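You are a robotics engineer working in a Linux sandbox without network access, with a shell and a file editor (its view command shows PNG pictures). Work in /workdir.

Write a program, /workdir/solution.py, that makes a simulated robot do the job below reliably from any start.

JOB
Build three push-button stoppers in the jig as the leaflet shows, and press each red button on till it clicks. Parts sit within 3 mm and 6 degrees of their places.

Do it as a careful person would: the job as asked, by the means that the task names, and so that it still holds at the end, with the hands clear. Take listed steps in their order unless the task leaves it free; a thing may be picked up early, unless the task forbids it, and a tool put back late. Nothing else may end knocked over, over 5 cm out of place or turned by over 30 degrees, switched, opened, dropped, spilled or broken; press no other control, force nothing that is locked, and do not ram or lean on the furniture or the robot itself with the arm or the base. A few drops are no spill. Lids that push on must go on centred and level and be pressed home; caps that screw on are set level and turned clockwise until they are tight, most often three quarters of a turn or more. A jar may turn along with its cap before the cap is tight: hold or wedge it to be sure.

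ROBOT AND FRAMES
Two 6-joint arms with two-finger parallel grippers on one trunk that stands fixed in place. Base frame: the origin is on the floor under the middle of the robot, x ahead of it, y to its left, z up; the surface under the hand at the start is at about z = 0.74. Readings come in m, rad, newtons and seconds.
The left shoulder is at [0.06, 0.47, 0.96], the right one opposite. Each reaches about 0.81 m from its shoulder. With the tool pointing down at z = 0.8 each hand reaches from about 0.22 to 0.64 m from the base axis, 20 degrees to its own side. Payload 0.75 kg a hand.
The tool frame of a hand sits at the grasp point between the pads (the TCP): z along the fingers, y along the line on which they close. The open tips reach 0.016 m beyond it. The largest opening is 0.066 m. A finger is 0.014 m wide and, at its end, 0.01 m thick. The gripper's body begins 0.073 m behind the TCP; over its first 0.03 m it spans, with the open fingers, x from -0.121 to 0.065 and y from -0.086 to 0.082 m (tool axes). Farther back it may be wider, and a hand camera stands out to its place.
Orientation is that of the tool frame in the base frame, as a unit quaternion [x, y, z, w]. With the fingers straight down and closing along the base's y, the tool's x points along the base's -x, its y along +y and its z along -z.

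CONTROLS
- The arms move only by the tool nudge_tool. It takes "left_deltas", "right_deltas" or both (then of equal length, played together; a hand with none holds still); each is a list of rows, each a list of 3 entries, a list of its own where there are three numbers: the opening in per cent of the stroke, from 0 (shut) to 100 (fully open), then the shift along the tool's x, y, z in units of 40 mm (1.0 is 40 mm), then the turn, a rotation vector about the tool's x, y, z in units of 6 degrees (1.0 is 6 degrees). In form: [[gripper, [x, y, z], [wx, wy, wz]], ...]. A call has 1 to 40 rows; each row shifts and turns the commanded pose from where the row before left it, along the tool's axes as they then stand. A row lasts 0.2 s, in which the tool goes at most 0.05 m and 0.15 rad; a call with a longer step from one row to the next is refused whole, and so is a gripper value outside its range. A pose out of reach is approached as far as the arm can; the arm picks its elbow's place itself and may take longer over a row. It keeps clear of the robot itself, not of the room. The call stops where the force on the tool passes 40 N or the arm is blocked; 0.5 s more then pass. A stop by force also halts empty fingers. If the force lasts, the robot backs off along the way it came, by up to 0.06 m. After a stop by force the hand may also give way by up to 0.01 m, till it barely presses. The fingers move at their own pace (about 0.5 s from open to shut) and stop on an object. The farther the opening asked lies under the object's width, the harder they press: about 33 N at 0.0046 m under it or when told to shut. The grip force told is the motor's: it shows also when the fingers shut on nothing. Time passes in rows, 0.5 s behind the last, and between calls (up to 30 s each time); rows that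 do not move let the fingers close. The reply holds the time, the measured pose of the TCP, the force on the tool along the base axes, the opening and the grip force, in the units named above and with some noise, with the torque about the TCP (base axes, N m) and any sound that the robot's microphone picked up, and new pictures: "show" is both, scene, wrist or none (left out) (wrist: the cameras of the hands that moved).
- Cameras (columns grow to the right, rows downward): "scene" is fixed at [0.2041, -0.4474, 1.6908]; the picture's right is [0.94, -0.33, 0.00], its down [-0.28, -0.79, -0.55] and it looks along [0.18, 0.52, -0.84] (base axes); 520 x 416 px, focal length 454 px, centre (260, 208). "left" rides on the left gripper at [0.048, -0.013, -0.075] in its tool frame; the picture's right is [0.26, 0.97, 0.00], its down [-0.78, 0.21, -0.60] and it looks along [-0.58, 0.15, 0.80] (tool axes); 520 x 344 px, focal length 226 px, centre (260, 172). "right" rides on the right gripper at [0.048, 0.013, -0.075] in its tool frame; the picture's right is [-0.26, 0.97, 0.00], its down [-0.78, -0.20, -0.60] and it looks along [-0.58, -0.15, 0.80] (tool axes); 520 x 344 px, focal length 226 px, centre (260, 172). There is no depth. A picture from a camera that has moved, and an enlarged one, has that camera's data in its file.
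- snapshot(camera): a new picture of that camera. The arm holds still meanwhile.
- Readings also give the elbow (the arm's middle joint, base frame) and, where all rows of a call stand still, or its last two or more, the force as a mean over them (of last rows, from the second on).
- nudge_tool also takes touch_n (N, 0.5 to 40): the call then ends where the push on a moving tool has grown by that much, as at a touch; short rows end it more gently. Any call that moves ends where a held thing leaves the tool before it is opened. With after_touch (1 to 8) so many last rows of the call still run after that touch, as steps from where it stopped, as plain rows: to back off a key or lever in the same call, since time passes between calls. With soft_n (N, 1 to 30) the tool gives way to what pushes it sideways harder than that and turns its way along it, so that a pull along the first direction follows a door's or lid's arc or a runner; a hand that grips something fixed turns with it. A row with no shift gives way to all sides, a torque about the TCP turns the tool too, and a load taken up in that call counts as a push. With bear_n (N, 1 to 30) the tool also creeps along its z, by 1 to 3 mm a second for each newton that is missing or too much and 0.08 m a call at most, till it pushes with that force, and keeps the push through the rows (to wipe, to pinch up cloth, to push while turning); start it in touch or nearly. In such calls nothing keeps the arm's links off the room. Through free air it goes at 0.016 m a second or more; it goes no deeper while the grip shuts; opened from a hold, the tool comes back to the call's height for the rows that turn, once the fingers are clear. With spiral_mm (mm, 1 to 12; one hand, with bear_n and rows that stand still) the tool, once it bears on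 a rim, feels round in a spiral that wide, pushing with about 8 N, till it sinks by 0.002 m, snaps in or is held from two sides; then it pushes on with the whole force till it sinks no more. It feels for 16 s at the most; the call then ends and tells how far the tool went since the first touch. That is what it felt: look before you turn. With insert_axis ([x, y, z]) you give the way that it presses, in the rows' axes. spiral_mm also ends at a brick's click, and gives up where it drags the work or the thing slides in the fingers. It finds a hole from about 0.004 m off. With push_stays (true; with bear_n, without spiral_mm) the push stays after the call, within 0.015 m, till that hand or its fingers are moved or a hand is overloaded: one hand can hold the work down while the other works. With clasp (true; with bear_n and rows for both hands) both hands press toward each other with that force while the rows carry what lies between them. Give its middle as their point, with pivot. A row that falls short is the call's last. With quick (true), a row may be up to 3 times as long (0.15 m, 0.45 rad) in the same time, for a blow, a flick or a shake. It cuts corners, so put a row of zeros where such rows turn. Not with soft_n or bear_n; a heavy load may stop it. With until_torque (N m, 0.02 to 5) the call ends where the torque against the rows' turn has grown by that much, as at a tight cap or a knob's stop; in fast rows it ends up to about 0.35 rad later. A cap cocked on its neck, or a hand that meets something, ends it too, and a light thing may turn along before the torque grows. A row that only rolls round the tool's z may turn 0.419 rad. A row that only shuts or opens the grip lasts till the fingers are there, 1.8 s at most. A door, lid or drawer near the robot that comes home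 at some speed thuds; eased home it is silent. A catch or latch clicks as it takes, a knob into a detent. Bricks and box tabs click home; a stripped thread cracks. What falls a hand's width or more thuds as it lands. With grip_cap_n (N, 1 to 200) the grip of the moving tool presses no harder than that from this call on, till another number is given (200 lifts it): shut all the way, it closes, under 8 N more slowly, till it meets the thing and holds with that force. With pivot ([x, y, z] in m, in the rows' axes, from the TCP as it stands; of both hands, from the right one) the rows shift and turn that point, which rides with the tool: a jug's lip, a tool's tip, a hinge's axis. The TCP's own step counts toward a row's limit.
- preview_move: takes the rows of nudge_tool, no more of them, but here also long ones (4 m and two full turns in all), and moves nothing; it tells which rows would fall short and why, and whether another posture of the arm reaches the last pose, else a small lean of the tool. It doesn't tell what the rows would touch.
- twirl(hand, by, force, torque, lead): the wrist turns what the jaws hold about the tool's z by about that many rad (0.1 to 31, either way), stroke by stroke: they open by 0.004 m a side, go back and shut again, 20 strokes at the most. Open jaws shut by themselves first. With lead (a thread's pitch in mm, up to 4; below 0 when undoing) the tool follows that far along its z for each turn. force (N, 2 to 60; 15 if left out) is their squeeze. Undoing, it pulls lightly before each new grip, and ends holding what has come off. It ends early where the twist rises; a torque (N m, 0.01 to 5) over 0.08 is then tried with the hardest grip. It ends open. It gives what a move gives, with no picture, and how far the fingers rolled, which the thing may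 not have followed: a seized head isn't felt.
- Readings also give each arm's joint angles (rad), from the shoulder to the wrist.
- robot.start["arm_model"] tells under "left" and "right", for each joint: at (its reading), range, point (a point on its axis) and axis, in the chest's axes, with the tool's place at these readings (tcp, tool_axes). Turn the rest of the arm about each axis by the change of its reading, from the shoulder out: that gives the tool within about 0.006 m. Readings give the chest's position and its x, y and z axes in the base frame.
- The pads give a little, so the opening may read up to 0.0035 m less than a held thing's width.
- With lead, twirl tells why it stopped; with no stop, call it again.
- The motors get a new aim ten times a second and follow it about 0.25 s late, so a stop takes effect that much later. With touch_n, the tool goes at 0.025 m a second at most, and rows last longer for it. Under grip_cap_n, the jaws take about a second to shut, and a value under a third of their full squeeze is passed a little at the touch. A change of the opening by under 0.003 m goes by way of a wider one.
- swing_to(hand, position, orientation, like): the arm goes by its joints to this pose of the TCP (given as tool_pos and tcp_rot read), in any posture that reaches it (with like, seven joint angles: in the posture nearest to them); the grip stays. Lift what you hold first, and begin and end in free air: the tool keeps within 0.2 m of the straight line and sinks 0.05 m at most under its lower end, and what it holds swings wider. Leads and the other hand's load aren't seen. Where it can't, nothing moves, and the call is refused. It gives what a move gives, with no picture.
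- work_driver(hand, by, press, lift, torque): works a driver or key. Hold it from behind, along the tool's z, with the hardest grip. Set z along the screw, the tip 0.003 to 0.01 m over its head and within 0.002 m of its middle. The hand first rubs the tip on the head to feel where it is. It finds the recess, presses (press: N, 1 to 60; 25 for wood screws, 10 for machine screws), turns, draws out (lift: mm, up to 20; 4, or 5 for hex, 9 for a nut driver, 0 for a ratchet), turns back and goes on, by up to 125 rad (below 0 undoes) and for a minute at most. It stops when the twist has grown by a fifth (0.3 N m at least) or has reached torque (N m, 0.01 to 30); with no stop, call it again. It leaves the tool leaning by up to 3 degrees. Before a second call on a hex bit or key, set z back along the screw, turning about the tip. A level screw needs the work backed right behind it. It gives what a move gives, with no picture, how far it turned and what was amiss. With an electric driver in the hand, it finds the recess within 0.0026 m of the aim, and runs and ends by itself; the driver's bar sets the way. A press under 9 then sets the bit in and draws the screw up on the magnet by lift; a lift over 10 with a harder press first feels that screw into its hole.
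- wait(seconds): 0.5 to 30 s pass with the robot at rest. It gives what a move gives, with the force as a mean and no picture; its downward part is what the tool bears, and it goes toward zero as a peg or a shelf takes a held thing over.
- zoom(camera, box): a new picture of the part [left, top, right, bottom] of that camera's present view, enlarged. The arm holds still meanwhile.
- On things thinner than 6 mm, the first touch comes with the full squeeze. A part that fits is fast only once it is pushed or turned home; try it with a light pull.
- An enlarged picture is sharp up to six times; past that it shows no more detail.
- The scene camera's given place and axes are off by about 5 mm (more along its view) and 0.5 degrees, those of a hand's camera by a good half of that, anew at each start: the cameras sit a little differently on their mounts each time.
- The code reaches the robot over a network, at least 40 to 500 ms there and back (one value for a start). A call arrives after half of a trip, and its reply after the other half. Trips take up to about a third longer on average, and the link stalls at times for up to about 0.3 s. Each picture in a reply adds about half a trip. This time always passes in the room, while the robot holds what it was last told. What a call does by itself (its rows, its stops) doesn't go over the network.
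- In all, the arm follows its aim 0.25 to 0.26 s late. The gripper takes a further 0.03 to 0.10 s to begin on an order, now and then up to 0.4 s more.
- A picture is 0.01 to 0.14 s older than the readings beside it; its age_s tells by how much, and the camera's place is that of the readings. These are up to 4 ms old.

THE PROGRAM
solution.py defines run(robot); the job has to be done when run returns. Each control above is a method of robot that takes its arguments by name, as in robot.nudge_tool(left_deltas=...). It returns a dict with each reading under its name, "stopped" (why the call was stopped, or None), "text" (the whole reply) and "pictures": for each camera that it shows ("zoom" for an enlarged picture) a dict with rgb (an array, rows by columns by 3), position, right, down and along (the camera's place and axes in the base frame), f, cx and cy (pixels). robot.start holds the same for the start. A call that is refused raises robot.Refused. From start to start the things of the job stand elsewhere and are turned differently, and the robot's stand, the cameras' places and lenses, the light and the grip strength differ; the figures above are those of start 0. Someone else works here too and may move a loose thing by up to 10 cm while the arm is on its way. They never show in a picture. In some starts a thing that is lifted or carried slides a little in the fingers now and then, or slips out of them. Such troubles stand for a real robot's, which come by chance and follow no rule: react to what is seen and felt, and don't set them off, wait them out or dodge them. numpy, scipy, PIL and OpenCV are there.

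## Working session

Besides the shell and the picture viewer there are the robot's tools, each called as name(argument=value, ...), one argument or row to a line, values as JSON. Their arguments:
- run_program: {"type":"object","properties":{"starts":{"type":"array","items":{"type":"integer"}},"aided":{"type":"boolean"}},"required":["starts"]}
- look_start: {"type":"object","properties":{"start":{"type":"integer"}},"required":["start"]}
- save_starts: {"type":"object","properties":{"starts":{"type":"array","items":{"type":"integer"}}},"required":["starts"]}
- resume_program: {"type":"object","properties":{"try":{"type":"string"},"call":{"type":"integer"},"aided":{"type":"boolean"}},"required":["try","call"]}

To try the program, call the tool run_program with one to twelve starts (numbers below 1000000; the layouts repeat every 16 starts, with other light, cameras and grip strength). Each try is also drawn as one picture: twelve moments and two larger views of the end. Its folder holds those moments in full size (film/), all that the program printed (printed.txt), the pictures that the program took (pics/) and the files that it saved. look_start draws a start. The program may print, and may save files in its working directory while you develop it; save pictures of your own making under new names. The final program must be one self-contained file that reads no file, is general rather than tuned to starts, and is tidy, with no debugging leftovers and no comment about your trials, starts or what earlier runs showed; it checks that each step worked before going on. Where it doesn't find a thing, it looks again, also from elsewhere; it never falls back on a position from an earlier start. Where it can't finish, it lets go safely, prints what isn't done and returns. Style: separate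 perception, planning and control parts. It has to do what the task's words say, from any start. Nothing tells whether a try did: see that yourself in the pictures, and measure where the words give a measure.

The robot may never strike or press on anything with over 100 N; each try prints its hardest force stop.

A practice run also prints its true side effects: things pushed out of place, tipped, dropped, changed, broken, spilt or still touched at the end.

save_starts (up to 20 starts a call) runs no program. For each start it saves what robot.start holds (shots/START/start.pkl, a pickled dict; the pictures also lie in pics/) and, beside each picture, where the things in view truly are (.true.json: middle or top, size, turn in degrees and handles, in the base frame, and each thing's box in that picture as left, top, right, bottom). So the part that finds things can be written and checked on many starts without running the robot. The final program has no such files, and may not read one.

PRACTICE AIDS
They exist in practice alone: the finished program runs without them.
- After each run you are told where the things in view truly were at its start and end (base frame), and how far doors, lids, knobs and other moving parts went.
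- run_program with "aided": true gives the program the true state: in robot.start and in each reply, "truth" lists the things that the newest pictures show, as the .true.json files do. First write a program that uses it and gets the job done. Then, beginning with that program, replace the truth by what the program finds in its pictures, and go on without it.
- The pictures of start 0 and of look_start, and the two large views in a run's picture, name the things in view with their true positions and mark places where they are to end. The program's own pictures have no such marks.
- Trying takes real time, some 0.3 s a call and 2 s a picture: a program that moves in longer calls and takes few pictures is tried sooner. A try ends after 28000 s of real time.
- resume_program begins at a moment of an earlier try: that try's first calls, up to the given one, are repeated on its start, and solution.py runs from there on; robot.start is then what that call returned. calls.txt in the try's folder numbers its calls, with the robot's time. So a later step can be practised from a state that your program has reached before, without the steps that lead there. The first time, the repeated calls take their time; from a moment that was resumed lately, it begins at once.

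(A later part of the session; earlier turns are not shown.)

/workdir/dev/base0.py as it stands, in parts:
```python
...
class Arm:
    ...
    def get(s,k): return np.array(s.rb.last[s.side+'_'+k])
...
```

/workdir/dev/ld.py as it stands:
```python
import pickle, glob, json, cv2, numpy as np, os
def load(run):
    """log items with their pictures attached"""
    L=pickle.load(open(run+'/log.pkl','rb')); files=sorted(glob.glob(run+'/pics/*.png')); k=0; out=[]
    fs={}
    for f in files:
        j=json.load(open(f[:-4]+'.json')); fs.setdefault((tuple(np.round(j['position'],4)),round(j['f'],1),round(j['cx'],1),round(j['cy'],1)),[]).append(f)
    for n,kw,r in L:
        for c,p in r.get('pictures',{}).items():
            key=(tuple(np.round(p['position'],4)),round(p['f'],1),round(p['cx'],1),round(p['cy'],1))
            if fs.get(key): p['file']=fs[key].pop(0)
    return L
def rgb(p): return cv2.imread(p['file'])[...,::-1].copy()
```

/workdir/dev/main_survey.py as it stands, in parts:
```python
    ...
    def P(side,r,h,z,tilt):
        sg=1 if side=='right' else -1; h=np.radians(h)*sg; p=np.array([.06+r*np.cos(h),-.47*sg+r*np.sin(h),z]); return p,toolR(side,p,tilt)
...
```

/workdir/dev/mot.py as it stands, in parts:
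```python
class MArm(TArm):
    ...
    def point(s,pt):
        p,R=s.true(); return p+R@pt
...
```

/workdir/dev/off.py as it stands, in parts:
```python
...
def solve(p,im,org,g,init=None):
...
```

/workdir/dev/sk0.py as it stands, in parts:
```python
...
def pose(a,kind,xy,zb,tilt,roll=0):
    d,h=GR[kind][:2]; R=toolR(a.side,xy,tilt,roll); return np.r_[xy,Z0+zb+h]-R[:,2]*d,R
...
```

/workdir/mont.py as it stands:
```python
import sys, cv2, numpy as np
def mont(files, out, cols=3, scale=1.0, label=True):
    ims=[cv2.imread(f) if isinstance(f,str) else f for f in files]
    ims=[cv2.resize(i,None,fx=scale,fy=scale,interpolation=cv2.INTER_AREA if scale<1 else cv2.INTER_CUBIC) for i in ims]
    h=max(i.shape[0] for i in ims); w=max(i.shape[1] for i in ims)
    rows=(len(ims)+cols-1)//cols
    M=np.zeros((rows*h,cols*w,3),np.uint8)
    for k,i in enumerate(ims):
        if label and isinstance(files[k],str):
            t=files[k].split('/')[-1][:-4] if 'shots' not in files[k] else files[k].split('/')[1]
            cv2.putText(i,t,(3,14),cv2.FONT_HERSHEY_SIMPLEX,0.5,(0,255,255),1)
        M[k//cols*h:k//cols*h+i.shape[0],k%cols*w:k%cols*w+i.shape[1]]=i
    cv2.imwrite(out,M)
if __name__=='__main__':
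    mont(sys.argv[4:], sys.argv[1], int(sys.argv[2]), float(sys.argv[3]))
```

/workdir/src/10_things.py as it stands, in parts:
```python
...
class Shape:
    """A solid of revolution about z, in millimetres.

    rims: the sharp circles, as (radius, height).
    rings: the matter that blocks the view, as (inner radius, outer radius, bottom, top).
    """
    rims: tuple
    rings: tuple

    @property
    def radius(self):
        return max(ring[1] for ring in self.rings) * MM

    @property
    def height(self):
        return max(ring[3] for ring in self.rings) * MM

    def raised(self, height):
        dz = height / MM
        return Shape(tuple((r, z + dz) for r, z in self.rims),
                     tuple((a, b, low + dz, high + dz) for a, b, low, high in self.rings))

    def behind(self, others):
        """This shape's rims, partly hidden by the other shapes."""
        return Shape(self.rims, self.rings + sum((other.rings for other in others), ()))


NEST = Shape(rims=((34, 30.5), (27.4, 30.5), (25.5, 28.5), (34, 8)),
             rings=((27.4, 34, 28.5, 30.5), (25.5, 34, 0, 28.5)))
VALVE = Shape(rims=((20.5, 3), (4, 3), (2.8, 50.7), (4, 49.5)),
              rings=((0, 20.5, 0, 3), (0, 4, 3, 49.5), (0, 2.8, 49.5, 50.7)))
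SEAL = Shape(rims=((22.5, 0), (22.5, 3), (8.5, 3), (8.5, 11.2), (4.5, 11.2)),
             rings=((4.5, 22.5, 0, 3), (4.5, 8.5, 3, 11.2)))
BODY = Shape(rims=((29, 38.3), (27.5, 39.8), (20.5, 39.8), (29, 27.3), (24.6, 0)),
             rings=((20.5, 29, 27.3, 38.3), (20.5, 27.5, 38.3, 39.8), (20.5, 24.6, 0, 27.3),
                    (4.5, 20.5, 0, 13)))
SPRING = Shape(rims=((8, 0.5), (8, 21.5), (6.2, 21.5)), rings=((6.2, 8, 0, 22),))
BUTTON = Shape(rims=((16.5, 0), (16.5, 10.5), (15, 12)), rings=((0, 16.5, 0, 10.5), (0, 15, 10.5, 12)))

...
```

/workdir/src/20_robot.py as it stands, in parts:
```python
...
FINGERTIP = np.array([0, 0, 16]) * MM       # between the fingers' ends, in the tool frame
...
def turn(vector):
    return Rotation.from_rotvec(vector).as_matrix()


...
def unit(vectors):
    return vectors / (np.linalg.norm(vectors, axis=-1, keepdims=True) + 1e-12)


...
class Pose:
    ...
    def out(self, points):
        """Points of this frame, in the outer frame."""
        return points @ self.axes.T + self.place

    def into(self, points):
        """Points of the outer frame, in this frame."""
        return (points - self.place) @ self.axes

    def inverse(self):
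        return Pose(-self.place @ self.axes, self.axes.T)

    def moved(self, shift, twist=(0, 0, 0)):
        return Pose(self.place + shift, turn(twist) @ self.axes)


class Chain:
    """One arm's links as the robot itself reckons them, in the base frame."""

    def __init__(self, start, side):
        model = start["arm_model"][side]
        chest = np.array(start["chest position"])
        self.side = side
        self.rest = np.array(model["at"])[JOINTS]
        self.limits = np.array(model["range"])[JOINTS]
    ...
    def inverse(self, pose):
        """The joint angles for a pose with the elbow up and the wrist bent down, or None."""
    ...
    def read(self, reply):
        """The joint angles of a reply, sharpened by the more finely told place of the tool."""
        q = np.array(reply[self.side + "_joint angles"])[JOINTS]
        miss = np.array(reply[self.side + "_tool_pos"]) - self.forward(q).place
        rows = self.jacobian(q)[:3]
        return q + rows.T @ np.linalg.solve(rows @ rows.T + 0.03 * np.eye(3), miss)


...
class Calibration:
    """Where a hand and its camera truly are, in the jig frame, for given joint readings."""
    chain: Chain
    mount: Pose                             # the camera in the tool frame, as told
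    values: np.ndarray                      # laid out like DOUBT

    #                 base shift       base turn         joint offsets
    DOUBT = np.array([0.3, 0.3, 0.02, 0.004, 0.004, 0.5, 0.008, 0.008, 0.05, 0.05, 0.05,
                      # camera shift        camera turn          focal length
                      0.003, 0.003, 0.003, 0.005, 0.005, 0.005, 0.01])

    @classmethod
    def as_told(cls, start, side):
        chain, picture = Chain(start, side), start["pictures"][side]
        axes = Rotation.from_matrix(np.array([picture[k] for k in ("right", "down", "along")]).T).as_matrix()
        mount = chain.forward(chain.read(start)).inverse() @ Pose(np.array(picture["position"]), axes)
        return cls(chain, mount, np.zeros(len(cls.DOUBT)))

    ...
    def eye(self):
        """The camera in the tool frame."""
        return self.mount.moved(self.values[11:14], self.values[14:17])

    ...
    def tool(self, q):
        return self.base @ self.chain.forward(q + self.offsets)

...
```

View /workdir/tmp/a.png

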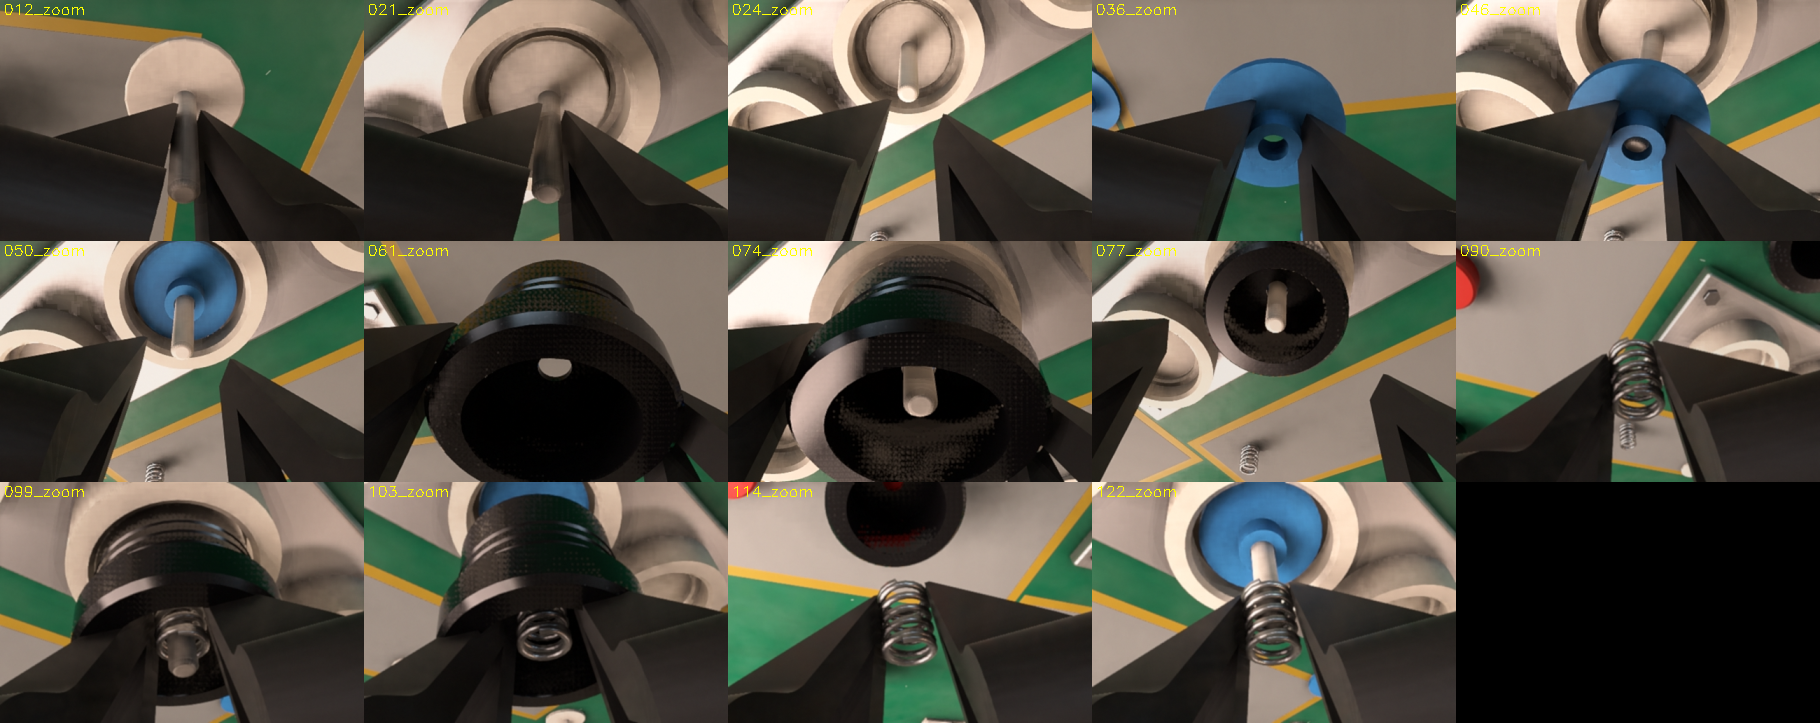

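```bash
cd /workdir; python3 mont.py tmp/a.png 4 0.9 $(for i in 0 1 2 3 5 6 7 9 10 12 13 15; do echo shots/$i/pics/000_scene.png; done)
```

```text
(no output)
```

View /workdir/tmp/a.png

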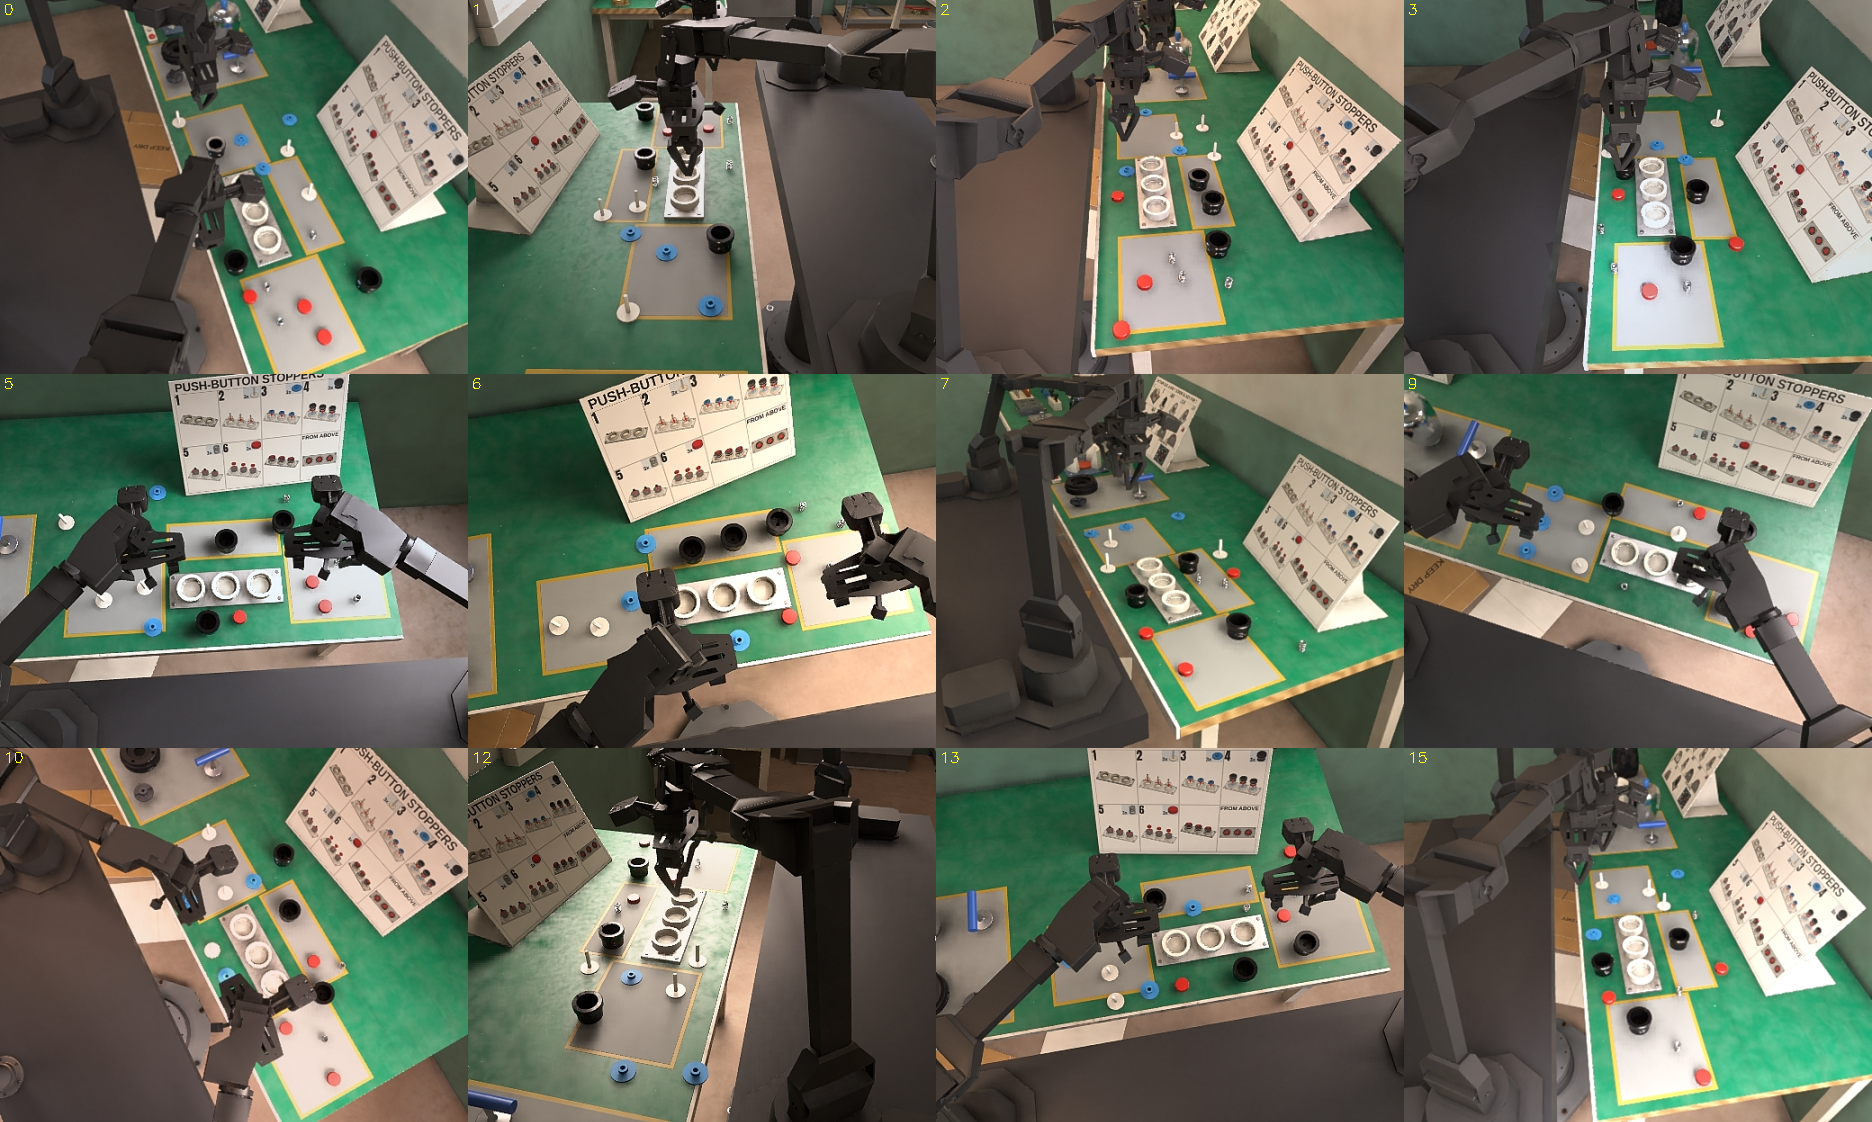

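```bash
cd /workdir; cat > src/30_perception.py <<'E'
# ======================================================================================
# Perception
# ======================================================================================

ARC = 6 * MM                                # outlines are matched in pieces of this length
ALONG_ARC = np.linspace(-0.4, 0.4, 5)


@dataclass(frozen=True, eq=False)
class Shot:
    """A picture of a hand's camera, with the joint readings and the opening it was taken at."""
    picture: dict
    q: np.ndarray
    opening: float


class View:
    """A shot, placed in the jig frame by a calibration."""

    def __init__(self, shot, calibration):
        self.shot = shot
        self.tool = calibration.tool(shot.q)
        self.eye = self.tool @ calibration.eye
        self.focal = shot.picture["f"] * calibration.lens
        self.centre = np.array([shot.picture["cx"], shot.picture["cy"]]) - 0.5
        self.rgb = np.float32(shot.picture["rgb"])
        self.tone = cv2.GaussianBlur(16 * np.sqrt(self.rgb + 8), (0, 0), 0.8)
        self.clear = np.ones(self.rgb.shape[:2], np.float32)
        for corners in finger_corners(shot.opening):
            hull = cv2.convexHull(np.int32(np.round(self.pixels(self.tool.out(corners)))))
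            cv2.fillConvexPoly(self.clear, hull, 0)
        self.clear = cv2.erode(self.clear, np.ones((5, 5)), borderValue=0)

    def pixels(self, points):
        local = self.eye.into(points)
        return local[..., :2] / np.maximum(local[..., 2:], MM) * self.focal + self.centre

    def scale(self, point):
        """Pixels per metre at a point."""
        return self.focal / np.linalg.norm(point - self.eye.place)


def sample(image, pixels, border=cv2.BORDER_REPLICATE):
    flat = np.float32(pixels).reshape(len(pixels), -1, 2)
    values = cv2.remap(image, flat, None, cv2.INTER_LINEAR, borderMode=border)
    return values.reshape(pixels.shape[:-1] + image.shape[2:])


def edge_field(tone, faint):
    """Per pixel, the edge's strength (0 to 1) and that strength along the doubled angle of its normal."""
    across, down = (cv2.Sobel(tone, -1, *order, scale=1 / 8) for order in ((1, 0), (0, 1)))
    xx, yy, xy = ((a * b).sum(2) for a, b in ((across, across), (down, down), (across, down)))
    return np.dstack([xx + yy, xx - yy, 2 * xy]) / (xx + yy + faint ** 2)[..., None]


def doubled(vectors):
    x, y = np.moveaxis(unit(vectors), -1, 0)
    return np.stack([x * x - y * y, 2 * x * y], -1)


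# ---- outlines ------------------------------------------------------------------------

def pieces(start, end):
    """A straight edge, as pieces of five points each."""
    count = max(1, round(np.linalg.norm(end - start) / ARC))
    return start + ((np.arange(count)[:, None] + 0.5 + ALONG_ARC) / count)[..., None] * (end - start)


def hidden(points, eye, rings):
    """Which points of a solid of revolution the eye cannot see."""
    ray, skin = eye - points, 0.2 * MM
    nearest = -(points[..., :2] * ray[..., :2]).sum(-1) / (ray[..., :2] ** 2).sum(-1)
    covered = np.zeros(points.shape[:-1], bool)
    for inner, outer, bottom, top in np.array(rings) * MM:
        enter = np.maximum((bottom + skin - points[..., 2]) / ray[..., 2], 0)
        leave = (top - skin - points[..., 2]) / ray[..., 2]
        first, last, least = (np.linalg.norm(points[..., :2] + t[..., None] * ray[..., :2], axis=-1)
                              for t in (enter, leave, np.clip(nearest, enter, np.maximum(enter, leave))))
        covered |= (leave > enter) & (least < outer - skin) & (np.maximum(first, last) > inner + skin)
    return covered


def outline(shape, eye):
    """The pieces of a shape's rims and flanks that an eye sees, all in the shape's frame."""
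    arcs = []
    for radius, height in np.array(shape.rims) * MM:
        count = max(8, round(2 * np.pi * radius / ARC))
        angle = (np.arange(count)[:, None] + ALONG_ARC) * 2 * np.pi / count
        arcs.append(np.dstack([radius * np.cos(angle), radius * np.sin(angle), np.full_like(angle, height)]))
    for (radius, bottom, top), sign in product(np.array(shape.walls) * MM, (-1, 1)):
        angle = np.arctan2(eye[1], eye[0]) + sign * np.arccos(min(1, radius / np.linalg.norm(eye[:2])))
        flank = radius * np.array([np.cos(angle), np.sin(angle), 0])
        arcs.append(pieces(flank + bottom * UP, flank + top * UP))
    arcs = np.concatenate(arcs)
    return arcs[~hidden(arcs, eye, shape.rings).any(1)]


def finger_outline(opening):
    """The edges of the fingers' ends that stand against the background, about FINGERTIP."""
    arcs = []
    for corners in finger_corners(opening):
        near_outer, near_inner, far_inner, _, back_outer, _, back_inner, _ = corners[:8] - FINGERTIP
        arcs += [pieces(near_outer, back_outer), pieces(near_inner, far_inner), pieces(far_inner, back_inner)]
    return np.concatenate(arcs)


# ---- fitting an outline to a picture -------------------------------------------------

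@dataclass(frozen=True)
class Fit:
    pose: Pose
    sureness: np.ndarray                    # the inverse covariance of its place, from the picture alone
    support: float                          # the share of the outline in view that lies on an edge
    seen: float                             # the share of the outline that is in view


def normals(pixels):
    tangent = unit(np.gradient(pixels, axis=1))
    return tangent[..., ::-1] * [1, -1]


def best_shift(view, pixels, reach):
    """The shift in the picture, by up to reach pixels, that lays most of an outline on edges."""
    blur = max(reach / 14, 0.7)
    edges = edge_field(cv2.GaussianBlur(view.tone, (0, 0), blur), 12 / blur)[..., 1:]
    steps = np.linspace(-reach, reach, 2 * int(reach / blur) + 1)
    shifts = np.array([shift for shift in product(steps, steps) if np.hypot(*shift) <= reach])
    score = (sample(edges, pixels + shifts[:, None, None]) * doubled(normals(pixels))).sum(-1).mean((1, 2))
    return shifts[np.argmax(score - 0.03 * (shifts ** 2).sum(1) / reach ** 2)]


def edge_offsets(view, pixels, reach):
    """How far along its normal each piece lies from the likeliest edge, and that edge's strength."""
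    steps = np.arange(-reach - 1, reach + 1.1, 0.5)
    profile = sample(view.tone, pixels[:, None] + normals(pixels)[:, None] * steps[:, None, None]).mean(2)
    slope, steps = np.linalg.norm(profile[:, 2:] - profile[:, :-2], axis=2), steps[2:-2]
    before, here, after = slope[:, :-2], slope[:, 1:-1], slope[:, 2:]
    merit = np.where((here >= before) & (here > after), np.minimum(here, 15) / (1 + (2 * steps / reach) ** 2), 0)
    best = np.arange(len(pixels)), merit.argmax(1)
    between = 0.25 * (before - after) / np.minimum(before - 2 * here + after, -1e-6)
    return steps[best[1]] + between[best], np.where(merit[best] > 0, here[best], 0)


def fit_outline(view, arcs, guess, doubt, reach, mask=None):
    """Moves an outline from a guessed pose onto the picture's edges.

    doubt: how far the guess may be off, along and about its own axes; reach: how far to search.
    """
    shown = sample(view.clear if mask is None else mask, view.pixels(guess.out(arcs)), cv2.BORDER_CONSTANT)
    seen, arcs = np.mean(shown.min(1) > 0.5), arcs[shown.min(1) > 0.5]
    if len(arcs) < 6:
        return Fit(guess, np.zeros((3, 3)), 0.0, seen)

    def placed(change):
        return guess @ Pose(change[:3], turn(change[3:]))

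    change, scale = np.zeros(6), view.scale(guess.place)
    shift, grain = best_shift(view, view.pixels(guess.out(arcs)), reach * scale), max(0.5, 0.12 * MM * scale)
    for spread in (3, 2, 1.5, 1, 1, 1):
        pixels = view.pixels(placed(change).out(arcs))
        normal = normals(pixels)[:, 2]
        offset, strength = edge_offsets(view, pixels + shift, np.ceil(3 * grain * np.sqrt(spread)))
        weight = np.clip(strength / 4 - 0.3, 0, 1) / (1 + (offset / (grain * spread)) ** 2) / grain ** 2
        rows = np.stack([((view.pixels(placed(change + step).out(arcs[:, 2])) - pixels[:, 2]) * normal).sum(1)
                         for step in 1e-5 * np.eye(6)], 1) / 1e-5
        told, prior = rows.T * weight @ rows, np.diag(np.asarray(doubt, float) ** -2)
        change += np.linalg.solve(told + prior, rows.T * weight @ (offset + normal @ shift) - prior @ change)
        shift = np.zeros(2)
    support = np.mean((strength > 2) & (np.abs(offset) < 2 * grain))
    return Fit(placed(change), guess.axes @ told[:3, :3] @ guess.axes.T, support, seen)


def fit_shape(view, shape, guess, doubt, reach):
    return fit_outline(view, outline(shape, guess.into(view.eye.place)), guess, doubt, reach)
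E
python3 - <<'E'
s=open('/workdir/src/10_things.py').read()
s=s.replace('''    rings: the matter that blocks the view, as (inner radius, outer radius, bottom, top).
    """
    rims: tuple
''','''    walls: the upright walls whose flanks show, as (radius, bottom, top).
    rings: the matter that blocks the view, as (inner radius, outer radius, bottom, top).
    """
    rims: tuple
    walls: tuple
''')
s=s.replace('''                     tuple((a, b, low''','''                     tuple((r, low + dz, high + dz) for r, low, high in self.walls),
                     tuple((a, b, low''')
s=s.replace("return Shape(self.rims, self.rings + sum((other.rings for other in others), ()))","return replace(self, rings=self.rings + sum((other.rings for other in others), ()))")
s=s.replace("(34, 8)),\n","(34, 8)), walls=((34, 8, 30.5),),\n").replace("(4, 49.5)),\n","(4, 49.5)), walls=((4, 3, 49.5),),\n").replace("(4.5, 11.2)),\n","(4.5, 11.2)), walls=((8.5, 3, 11.2),),\n").replace("(24.6, 0)),\n","(24.6, 0)),\n             walls=((29, 27.3, 38.3), (24.6, 0, 27.3)),\n").replace("(6.2, 21.5)), rings","(6.2, 21.5)), walls=((8, 1, 21),), rings").replace("(15, 12)), rings","(15, 12)), walls=((16.5, 0, 10.5),),\n               rings")
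open('/workdir/src/10_things.py','w').write(s)
s=open('/workdir/src/20_robot.py').read()
s=s.replace('''class Chain:''','''FINGER = ((16, 4, 1), (-4, 9, 7), (-45, 18, 20), (-60, 22, 30))     # cross-sections: z, half width, thickness


def finger_corners(opening):
    """For each finger the corners of its cross-sections, tip first, in the tool frame."""
    return np.array([[(across * half, side * (opening / MM / 2 + outer * thick), z)
                      for z, half, thick in FINGER for across, outer in ((1, 1), (1, 0), (-1, 0), (-1, 1))]
                     for side in (-1, 1)]) * MM


class Chain:''')
open('/workdir/src/20_robot.py','w').write(s)
E
cat > dev/lib.py <<'E'
"""offline helpers: the solution's sources + logged runs"""
import sys,glob,pickle,time,json,os
sys.path[:0]=['/workdir','/workdir/dev']
for f in sorted(glob.glob('/workdir/src/[0-9]*.py')): exec(compile(open(f).read(),f,'exec'))
from ld import load, rgb
from mont import mont
np.set_printoptions(precision=2,suppress=True,linewidth=200)
def shots(run):
    L=load(run); st=L[0][2]; cal={s:Calibration.as_told(st,s) for s in SIDES}; out=[]; last=st; truth={}
    for n,kw,r in L:
        if 'left_tool_pos' in r: last=r
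        if n in('zoom','snapshot') and kw['camera'] in SIDES:
            s=kw['camera']; p=list(r['pictures'].values())[0]
            if 'file' not in p: continue
            p['rgb']=rgb(p); p['truth']=r.get('truth'); out.append((s,n,Shot(p,cal[s].chain.read(last),last[s+'_grip_width'])))
    return cal,out
def draw(view,pts,s=1,col=(255,0,255),im=None,mask=False):
    if im is None:
        im=np.uint8(view.rgb*(.6+.4*view.clear[...,None] if mask else 1))[...,::-1].copy()
        if s!=1: im=cv2.resize(im,None,fx=s,fy=s,interpolation=cv2.INTER_CUBIC)
    for u in (view.pixels(np.reshape(pts,(-1,3)))+.5)*s-.5:
        if abs(u).max()<5000: cv2.circle(im,(int(u[0]*16),int(u[1]*16)),8,col,-1,cv2.LINE_AA,4)
    return im
E
cat > tmp/f1.py <<'E'
exec(open('dev/lib.py').read())
I=[]
for st in (16,17):
    cal,S=shots(f'runs/021_start{st}')
    for s,n,sh in S:
        if n=='zoom':
            v=View(sh,cal[s]); arcs=finger_outline(sh.opening); g=v.tool@Pose(FINGERTIP)
            f=fit_outline(v,arcs,g,[.003]*3+[.005]*3,.005,np.ones_like(v.clear)); print(s,sh.opening,g.into(f.pose.place)*1e3,f.support,f.seen)
            I.append(draw(v,f.pose.out(arcs),im=draw(v,g.out(arcs),col=(0,255,0))))
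mont(I,'tmp/a.png',4,.9)
E
python3 tmp/f1.py
```

```text
left 0.0659 [ 3.55 -1.2   3.23] 0.75 1.0
left 0.02 [ 3.8  -1.31  2.95] 0.625 1.0
right 0.0658 [-1.15  2.53 -0.75] 0.1875 1.0
right 0.02 [-3.21  0.39 -1.39] 0.3125 1.0
left 0.0661 [3.71 1.83 2.88] 0.3125 1.0
left 0.0195 [ 4.74  0.15 -0.21] 0.125 1.0
right 0.0662 [ 2.85 -1.77  0.34] 0.875 1.0
right 0.0194 [ 3.56 -1.9  -1.18] 0.625 1.0
```

View /workdir/tmp/a.png

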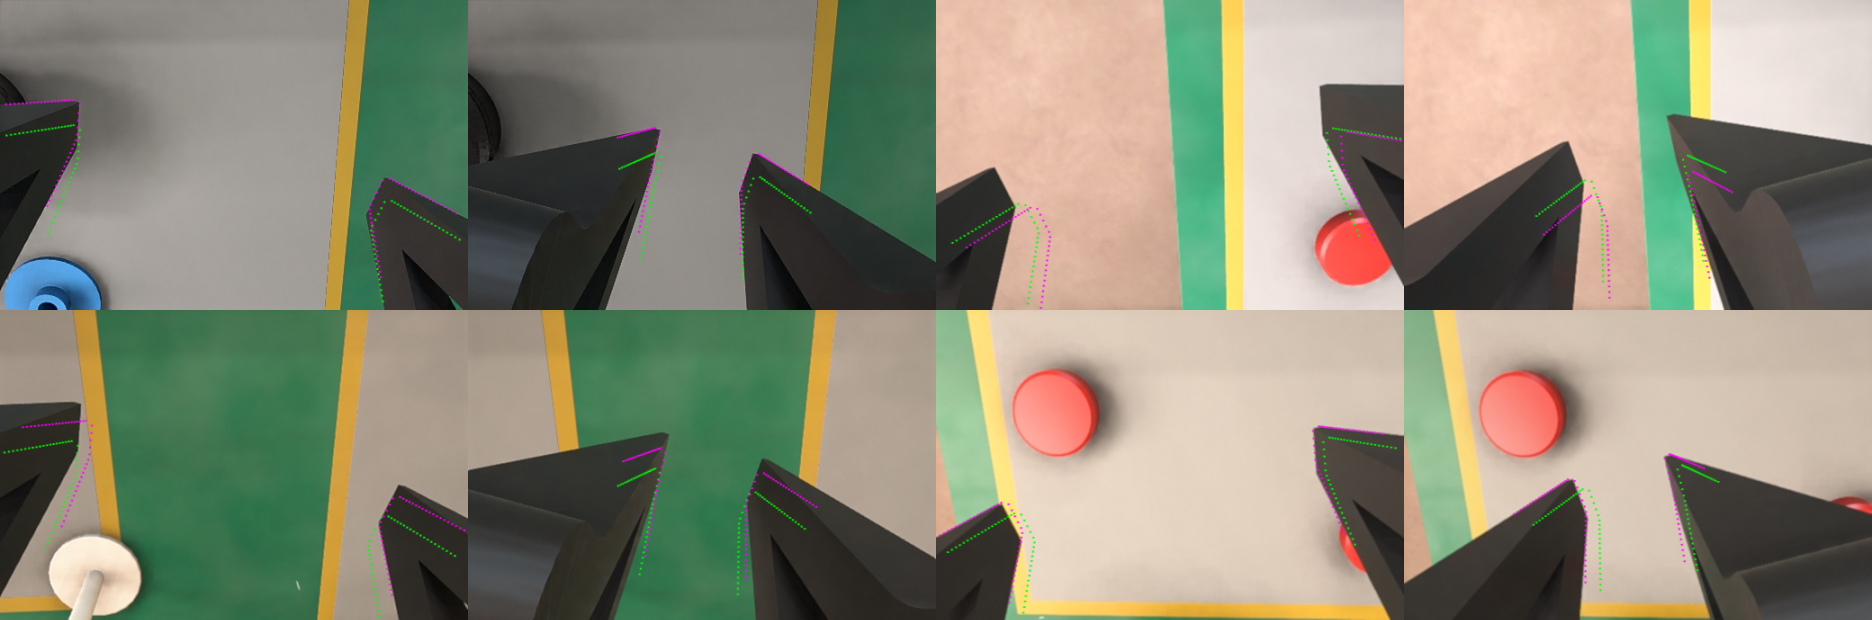

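```bash
cd /workdir; cat > tmp/f2.py <<'E'
exec(open('dev/lib.py').read())
V=[]
for st in (16,17,18,19):
    cal,S=shots(f'runs/021_start{st}')
    for s,n,sh in S:
        if n=='zoom': V.append((s,View(sh,cal[s])))
names='xn xf z thick sxn sxf sy g'.split(); c=np.array([8,0,18,1,.25,.25,.3,0.])
def arcs(c,op):
    xn,xf,z,th,sxn,sxf,sy,g=c; A=[]; L=20
    for s in (-1,1):
        y=op*500+g; P=lambda x,t,zz:np.array([x,s*(y+t),zz])*MM
        def pc(a,b,n): return a+((np.arange(n)[:,None]+.5+ALONG_ARC)/n)[...,None]*(b-a)
        A+=[pc(P(xn,th,z),P(xn+sxn*L,th+sy*L,z-L),6),pc(P(xn,0,z),P(xf,0,z),3),pc(P(xf,0,z),P(xf-sxf*L,0,z-L),6)]
    return np.concatenate(A)
M=np.zeros((8,7))
for i,(s,v) in enumerate(V):
    if i%2==0:
        f=fit_outline(v,arcs(c,v.shot.opening)-FINGERTIP,v.tool@Pose(FINGERTIP),[.003]*3+[.005]*3,.008,np.ones_like(v.clear)); M[i//2,:3]=-(v.tool.into(f.pose.place)-FINGERTIP)*1e3
def px(i,c,m):
    v=V[i][1]; e=(v.tool.inverse()@v.eye).moved(m[:3]*MM,m[3:6]*MM); l=e.into(arcs(c,v.shot.opening)); return l[...,:2]/l[...,2:]*v.focal*(1+m[6]*MM)+v.centre
for rng in (8,6,4,3,2,2):
    D=[]
    for i,(s,v) in enumerate(V):
        p=px(i,c,M[i//2]); o,k=edge_offsets(v,p,rng); n=normals(p)[:,2]; D.append((p[:,2]+n*o[:,None],n,k>6))
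    def res(x):
        m=x[8:].reshape(-1,7); r=np.concatenate([((px(i,x[:8],m[i//2])[:,2]-e)*n).sum(1)[ok] for i,(e,n,ok) in enumerate(D)])/.5
        return np.r_[r/(1+(r/3)**2)**.25,(m/[2,2,2,3,3,3,7]).ravel(),(x[4]-x[5])*100]
    o=least_squares(res,np.r_[c,M.ravel()]); c=o.x[:8]; M=o.x[8:].reshape(-1,7)
print(dict(zip(names,c.round(2).tolist())),np.median(abs(o.fun))*.5); print(np.sqrt(np.diag(np.linalg.inv(o.jac.T@o.jac)))[:8]); print(M)
I=[]
for i,(s,v) in enumerate(V[:8]):
    im=np.uint8(v.rgb)[...,::-1].copy()
    for u in px(i,c,M[i//2]).reshape(-1,2): cv2.circle(im,(int(u[0]*16),int(u[1]*16)),8,(255,0,255),-1,cv2.LINE_AA,4)
    I.append(im)
mont(I,'tmp/a.png',4,.9)
E
python3 tmp/f2.py
```

```text
{'xn': 9.12, 'xf': -0.75, 'z': 15.42, 'thick': 1.36, 'sxn': 0.2, 'sxf': 0.2, 'sy': 0.43, 'g': 0.14} 0.30975891429242114
[0.73 0.73 0.74 0.13 0.   0.   0.01 0.02]
[[  0.97   1.72  -3.44   3.59   2.35   0.94 -10.61]
 [ -4.69   0.92   1.06  -1.69  -0.16  -4.52   1.33]
 [ -2.67   0.03  -0.65   1.75  -0.9   -3.88  -3.93]
 [  1.58   1.55   0.74  -3.7    1.74  -3.7   -2.08]
 [  3.45   0.37  -2.28   0.07  -0.38  -2.82  -8.52]
 [ -2.07  -0.84   4.94   1.75   0.47  -1.32  -0.85]
 [ -2.83   0.52   2.95   4.16  -0.17  -1.4   -0.22]
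 [  6.27   1.76  -3.32  -2.85  -1.7    3.91  -7.6 ]]
```

```bash
cd /workdir; python3 - <<'E'
s=open('/workdir/src/20_robot.py').read()
a=s.index('FINGER = ('); b=s.index('class Chain:')
s=s[:a]+'''# A finger's cross-sections in millimetres, tip first: z, the two ends along x, thickness.
FINGER = ((15.5, -0.7, 9.1, 1.4), (-4.5, -4.7, 13.1, 10), (-25, -9, 24, 24), (-55, -15, 26, 36))


def finger_corners(opening):
    """For each finger the corners of its cross-sections, in the tool frame."""
    return np.array([[(x, side * (opening / MM / 2 + y), z)
                      for z, far, near, thick in FINGER for x, y in ((near, thick), (near, 0), (far, 0), (far, thick))]
                     for side in (-1, 1)]) * MM


'''+s[b:]
s=s.replace("""        return self.mount.moved(self.values[11:14], self.values[14:17])""","""        return self.mount @ Pose(self.values[11:14], turn(self.values[14:17]))""").replace("0.003, 0.003, 0.003, 0.005, 0.005, 0.005, 0.01])","0.002, 0.002, 0.005, 0.005, 0.005, 0.005, 0.01])")
open('/workdir/src/20_robot.py','w').write(s)
E
cat >> src/30_perception.py <<'E'


# ---- calibrating an arm --------------------------------------------------------------

@dataclass(frozen=True)
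class Sighting:
    """A known point as the camera saw it. Without joint readings, the point is one of the tool."""
    q: np.ndarray
    point: np.ndarray
    seen: np.ndarray                        # in the camera's frame, at the told focal length
    weight: np.ndarray

    @classmethod
    def of(cls, view, fit, q, point, calibration):
        seen = view.eye.into(fit.pose.place)
        spread = (4 * np.linalg.inv(view.eye.axes.T @ fit.sureness @ view.eye.axes + 100 * np.eye(3))
                  + np.outer(seen, seen) * 0.005 ** 2 + np.eye(3) * (0.3 * MM) ** 2)
        return cls(q, point, seen / [1, 1, calibration.lens], np.linalg.cholesky(np.linalg.inv(spread)).T)

    def miss(self, calibration):
        point = self.point if self.q is None else calibration.tool(self.q).into(self.point)
        return self.weight @ (calibration.eye.into(point) / [1, 1, calibration.lens] - self.seen)


def calibrate(calibration, sightings):
    """The calibration that best explains the sightings."""
    def misses(scaled):
        trial = replace(calibration, values=scaled * Calibration.DOUBT)
        errors = np.array([sighting.miss(trial) for sighting in sightings])
        return np.r_[(errors / (1 + (errors ** 2).sum(1, keepdims=True) / 9) ** 0.3).ravel(), scaled]

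    best = least_squares(misses, calibration.values / Calibration.DOUBT, ftol=1e-4).x
    return replace(calibration, values=best * Calibration.DOUBT)


def sight_fingers(shot, calibration):
    view = View(shot, calibration)
    fit = fit_outline(view, finger_outline(shot.opening), view.tool @ Pose(FINGERTIP),
                      [5 * MM] * 3 + [0.005] * 3, 7 * MM, mask=np.ones_like(view.clear))
    return [Sighting.of(view, fit, None, FINGERTIP, calibration)] if fit.support > 0.7 else []
E
cat > tmp/f1.py <<'E'
exec(open('dev/lib.py').read())
I=[]
for st in (16,17,18,19):
    cal,S=shots(f'runs/021_start{st}')
    for side in SIDES:
        G=[]
        for s,n,sh in S:
            if n=='zoom' and s==side:
                v=View(sh,cal[s]); arcs=finger_outline(sh.opening); g=v.tool@Pose(FINGERTIP)
                f=fit_outline(v,arcs,g,[.005]*3+[.005]*3,.007,np.ones_like(v.clear)); print(s,sh.opening,g.into(f.pose.place)*1e3,f.support,f.seen)
                G+=sight_fingers(sh,cal[s])
        c=calibrate(cal[side],G); print(c.values[11:]*1e3)
        if st<18:
            T=[sh for s,n,sh in S if s==side]; I+=[cv2.resize(draw(View(sh,c),[0,0,0],mask=True),(520,344)) for sh in (T[5],T[-1])]
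mont(I,'tmp/a.png',4,.9)
E
sed -i 's/(.6+.4\*view.clear\[...,None\] if mask else 1))/.7+(76*(1-view.clear[...,None])*[1,0,1] if mask else view.rgb*.3))/' dev/lib.py
python3 tmp/f1.py
```

```text
left 0.0659 [-1.61 -1.2   3.79] 0.875 0.8888888888888888
left 0.02 [-1.14 -1.35  2.69] 0.7777777777777778 1.0
[ 1.46  1.11 -3.33 -0.68  0.96  0.14 -1.4 ]
right 0.0658 [ 4.99 -1.22 -1.59] 0.875 0.8888888888888888
right 0.02 [ 5.12 -1.18 -1.84] 0.7777777777777778 1.0
[ 2.29  2.49  3.84 -1.61  1.43  0.21  1.55]
left 0.0661 [ 2.64 -0.07  0.64] 0.9375 0.8888888888888888
left 0.0195 [2.59 0.06 0.88] 0.7777777777777778 1.0
[-0.61  2.27  0.94 -1.47 -0.39 -0.05  0.39]
right 0.0662 [-1.6  -2.08 -1.12] 0.875 0.8888888888888888
right 0.0194 [-1.14 -1.88 -2.1 ] 0.7777777777777778 1.0
[ 1.46 -2.18 -0.12  1.41  0.95  0.13 -0.04]
left 0.0661 [-3.76 -0.44  2.71] 0.875 0.8888888888888888
left 0.0199 [-4.18 -0.24  3.7 ] 0.8333333333333334 1.0
[ 1.25 -1.08 -4.26  0.78  0.83  0.11 -1.81]
right 0.0658 [ 0.79 -1.3  -0.71] 0.5625 0.8888888888888888
right 0.0197 [ 1.86  0.83 -4.39] 0.8888888888888888 1.0
[-0.3  -0.88  4.31  0.49 -0.19 -0.03  1.7 ]
left 0.0661 [ 2.49 -0.55 -1.84] 0.5625 0.8888888888888888
left 0.0193 [ 3.4  -0.39 -4.41] 0.7222222222222222 1.0
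[-0.48  0.13  5.1  -0.15 -0.29 -0.04  1.98]
right 0.0659 [-6.2  -1.58  2.97] 0.75 0.8888888888888888
right 0.0202 [-4.05 -1.01 -2.01] 0.6666666666666666 1.0
[-0.05 -3.06 -5.83  2.15 -0.04 -0.   -2.53]
```

View /workdir/tmp/a.png

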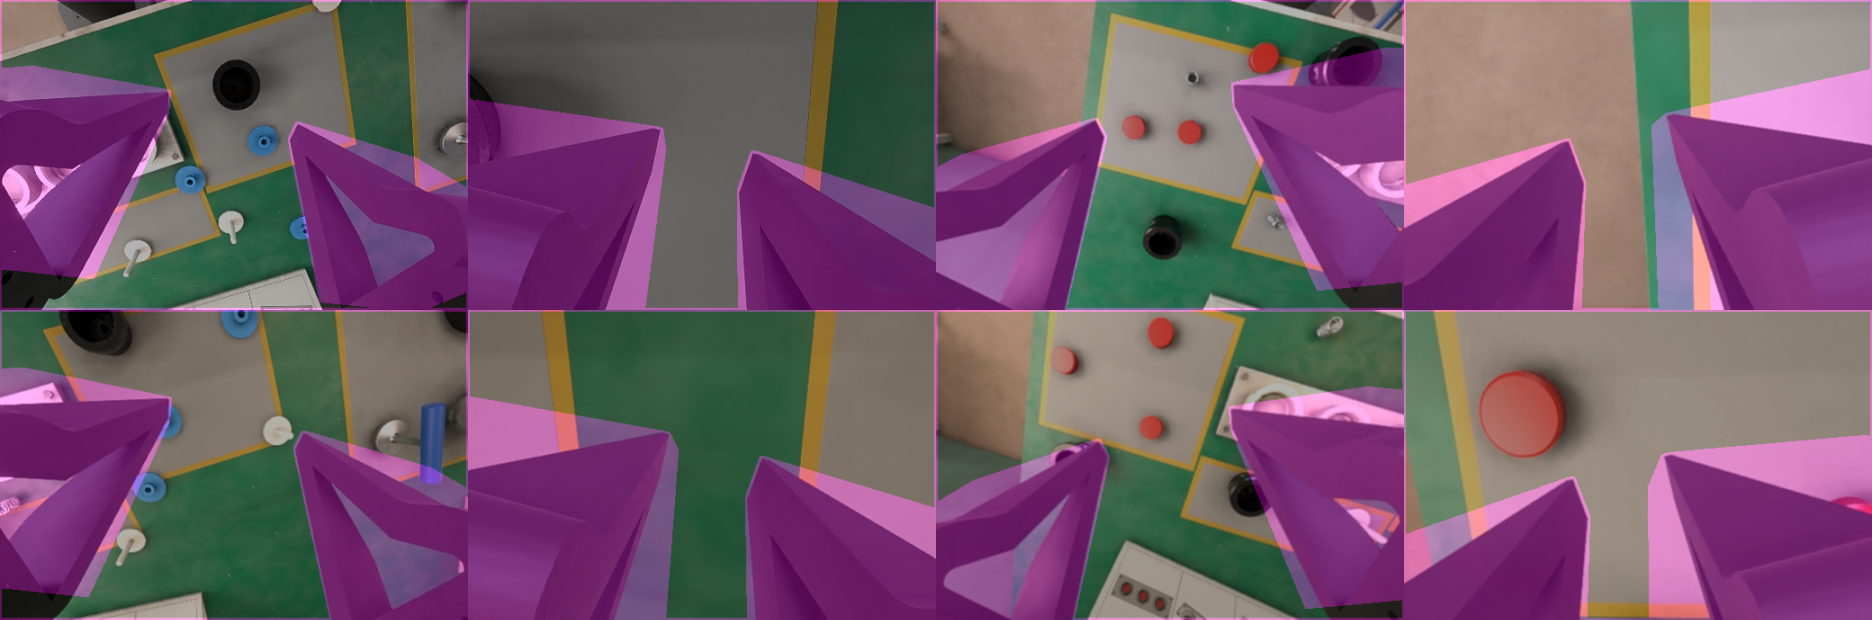

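```bash
cd /workdir; python3 - <<'E'
s=open('/workdir/src/20_robot.py').read()
s=s.replace("(-25, -9, 24, 24), (-55, -15, 26, 36))","(-55, -13, 21, 33))")
open('/workdir/src/20_robot.py','w').write(s)
s=open('/workdir/src/30_perception.py').read()
a=s.index('def sight_fingers')
s=s[:a]+'''def sight_fingers(shot, calibration):
    view = View(shot, calibration)
    tip = view.tool @ Pose(FINGERTIP)
    fit = max((fit_outline(view, finger_outline(shot.opening), tip.moved(depth * view.eye.axes[:, 2]),
                           [5 * MM] * 3 + [0.005] * 3, 7 * MM, mask=np.ones_like(view.clear))
               for depth in np.linspace(-10, 10, 7) * MM), key=lambda fit: fit.support)
    return [Sighting.of(view, fit, None, FINGERTIP, calibration)] if fit.support > 0.7 else []
'''
s=s.replace('''def pieces(start, end):
    """A straight edge, as pieces of five points each."""
    count = max(1, round(np.linalg.norm(end - start) / ARC))''','''def pieces(start, end, length=ARC):
    """A straight edge, as pieces of five points each."""
    count = max(1, round(np.linalg.norm(end - start) / length))''')
s=s.replace('''        arcs += [pieces(near_outer, back_outer), pieces(near_inner, far_inner), pieces(far_inner, back_inner)]''','''        arcs += [pieces(*edge, ARC / 2)
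                 for edge in ((near_outer, back_outer), (near_inner, far_inner), (far_inner, back_inner))]''')
open('/workdir/src/30_perception.py','w').write(s)
E
cat > tmp/f1.py <<'E'
exec(open('dev/lib.py').read())
I=[]
for st in (16,17,18,19):
    cal,S=shots(f'runs/021_start{st}')
    for side in SIDES:
        G=[]
        for s,n,sh in S:
            if n=='zoom' and s==side: G+=sight_fingers(sh,cal[s])
        c=calibrate(cal[side],G); print(side,[g.seen*1e3 for g in G],c.values[11:]*1e3)
        if st<18:
            T=[sh for s,n,sh in S if s==side]; I+=[cv2.resize(draw(View(sh,c),[0,0,0],mask=True),(520,344)) for sh in (T[5],T[-1])]
mont(I,'tmp/a.png',4,.7)
E
python3 tmp/f1.py
```

```text
left [array([ -1.22, -15.87, 106.3 ]), array([ -1.18, -15.53, 104.92])] [ 1.49  1.1  -3.32 -0.67  0.98  0.14 -1.4 ]
right [array([ -1.85, -16.84,  99.51]), array([ -1.92, -16.59,  98.62])] [ 2.27  2.47  3.91 -1.6   1.42  0.21  1.57]
left [array([  0.38, -15.99, 102.16]), array([  0.54, -15.95, 102.  ])] [-0.56  2.24  1.06 -1.45 -0.36 -0.05  0.44]
right [array([ -1.82, -11.99, 104.1 ]), array([ -1.84, -11.66, 102.53])] [ 1.45 -2.2  -0.08  1.43  0.94  0.13 -0.02]
left [array([ -0.63, -13.64, 106.45]), array([ -0.47, -13.92, 107.77])] [ 1.28 -1.08 -4.24  0.78  0.85  0.11 -1.81]
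right [array([  0.76, -13.44,  97.76]), array([  0.62, -13.54,  98.33])] [-0.35 -1.07  5.09  0.59 -0.22 -0.03  2.  ]
left [array([  0.6 , -14.81,  97.92]), array([  0.69, -14.52,  96.69])] [-0.44  0.25  4.55 -0.22 -0.27 -0.04  1.78]
right [array([ -0.21, -11.18, 110.15]), array([ -0.33, -11.23, 110.43])] [ 0.17 -2.91 -6.61  2.08  0.12  0.02 -2.9 ]
```

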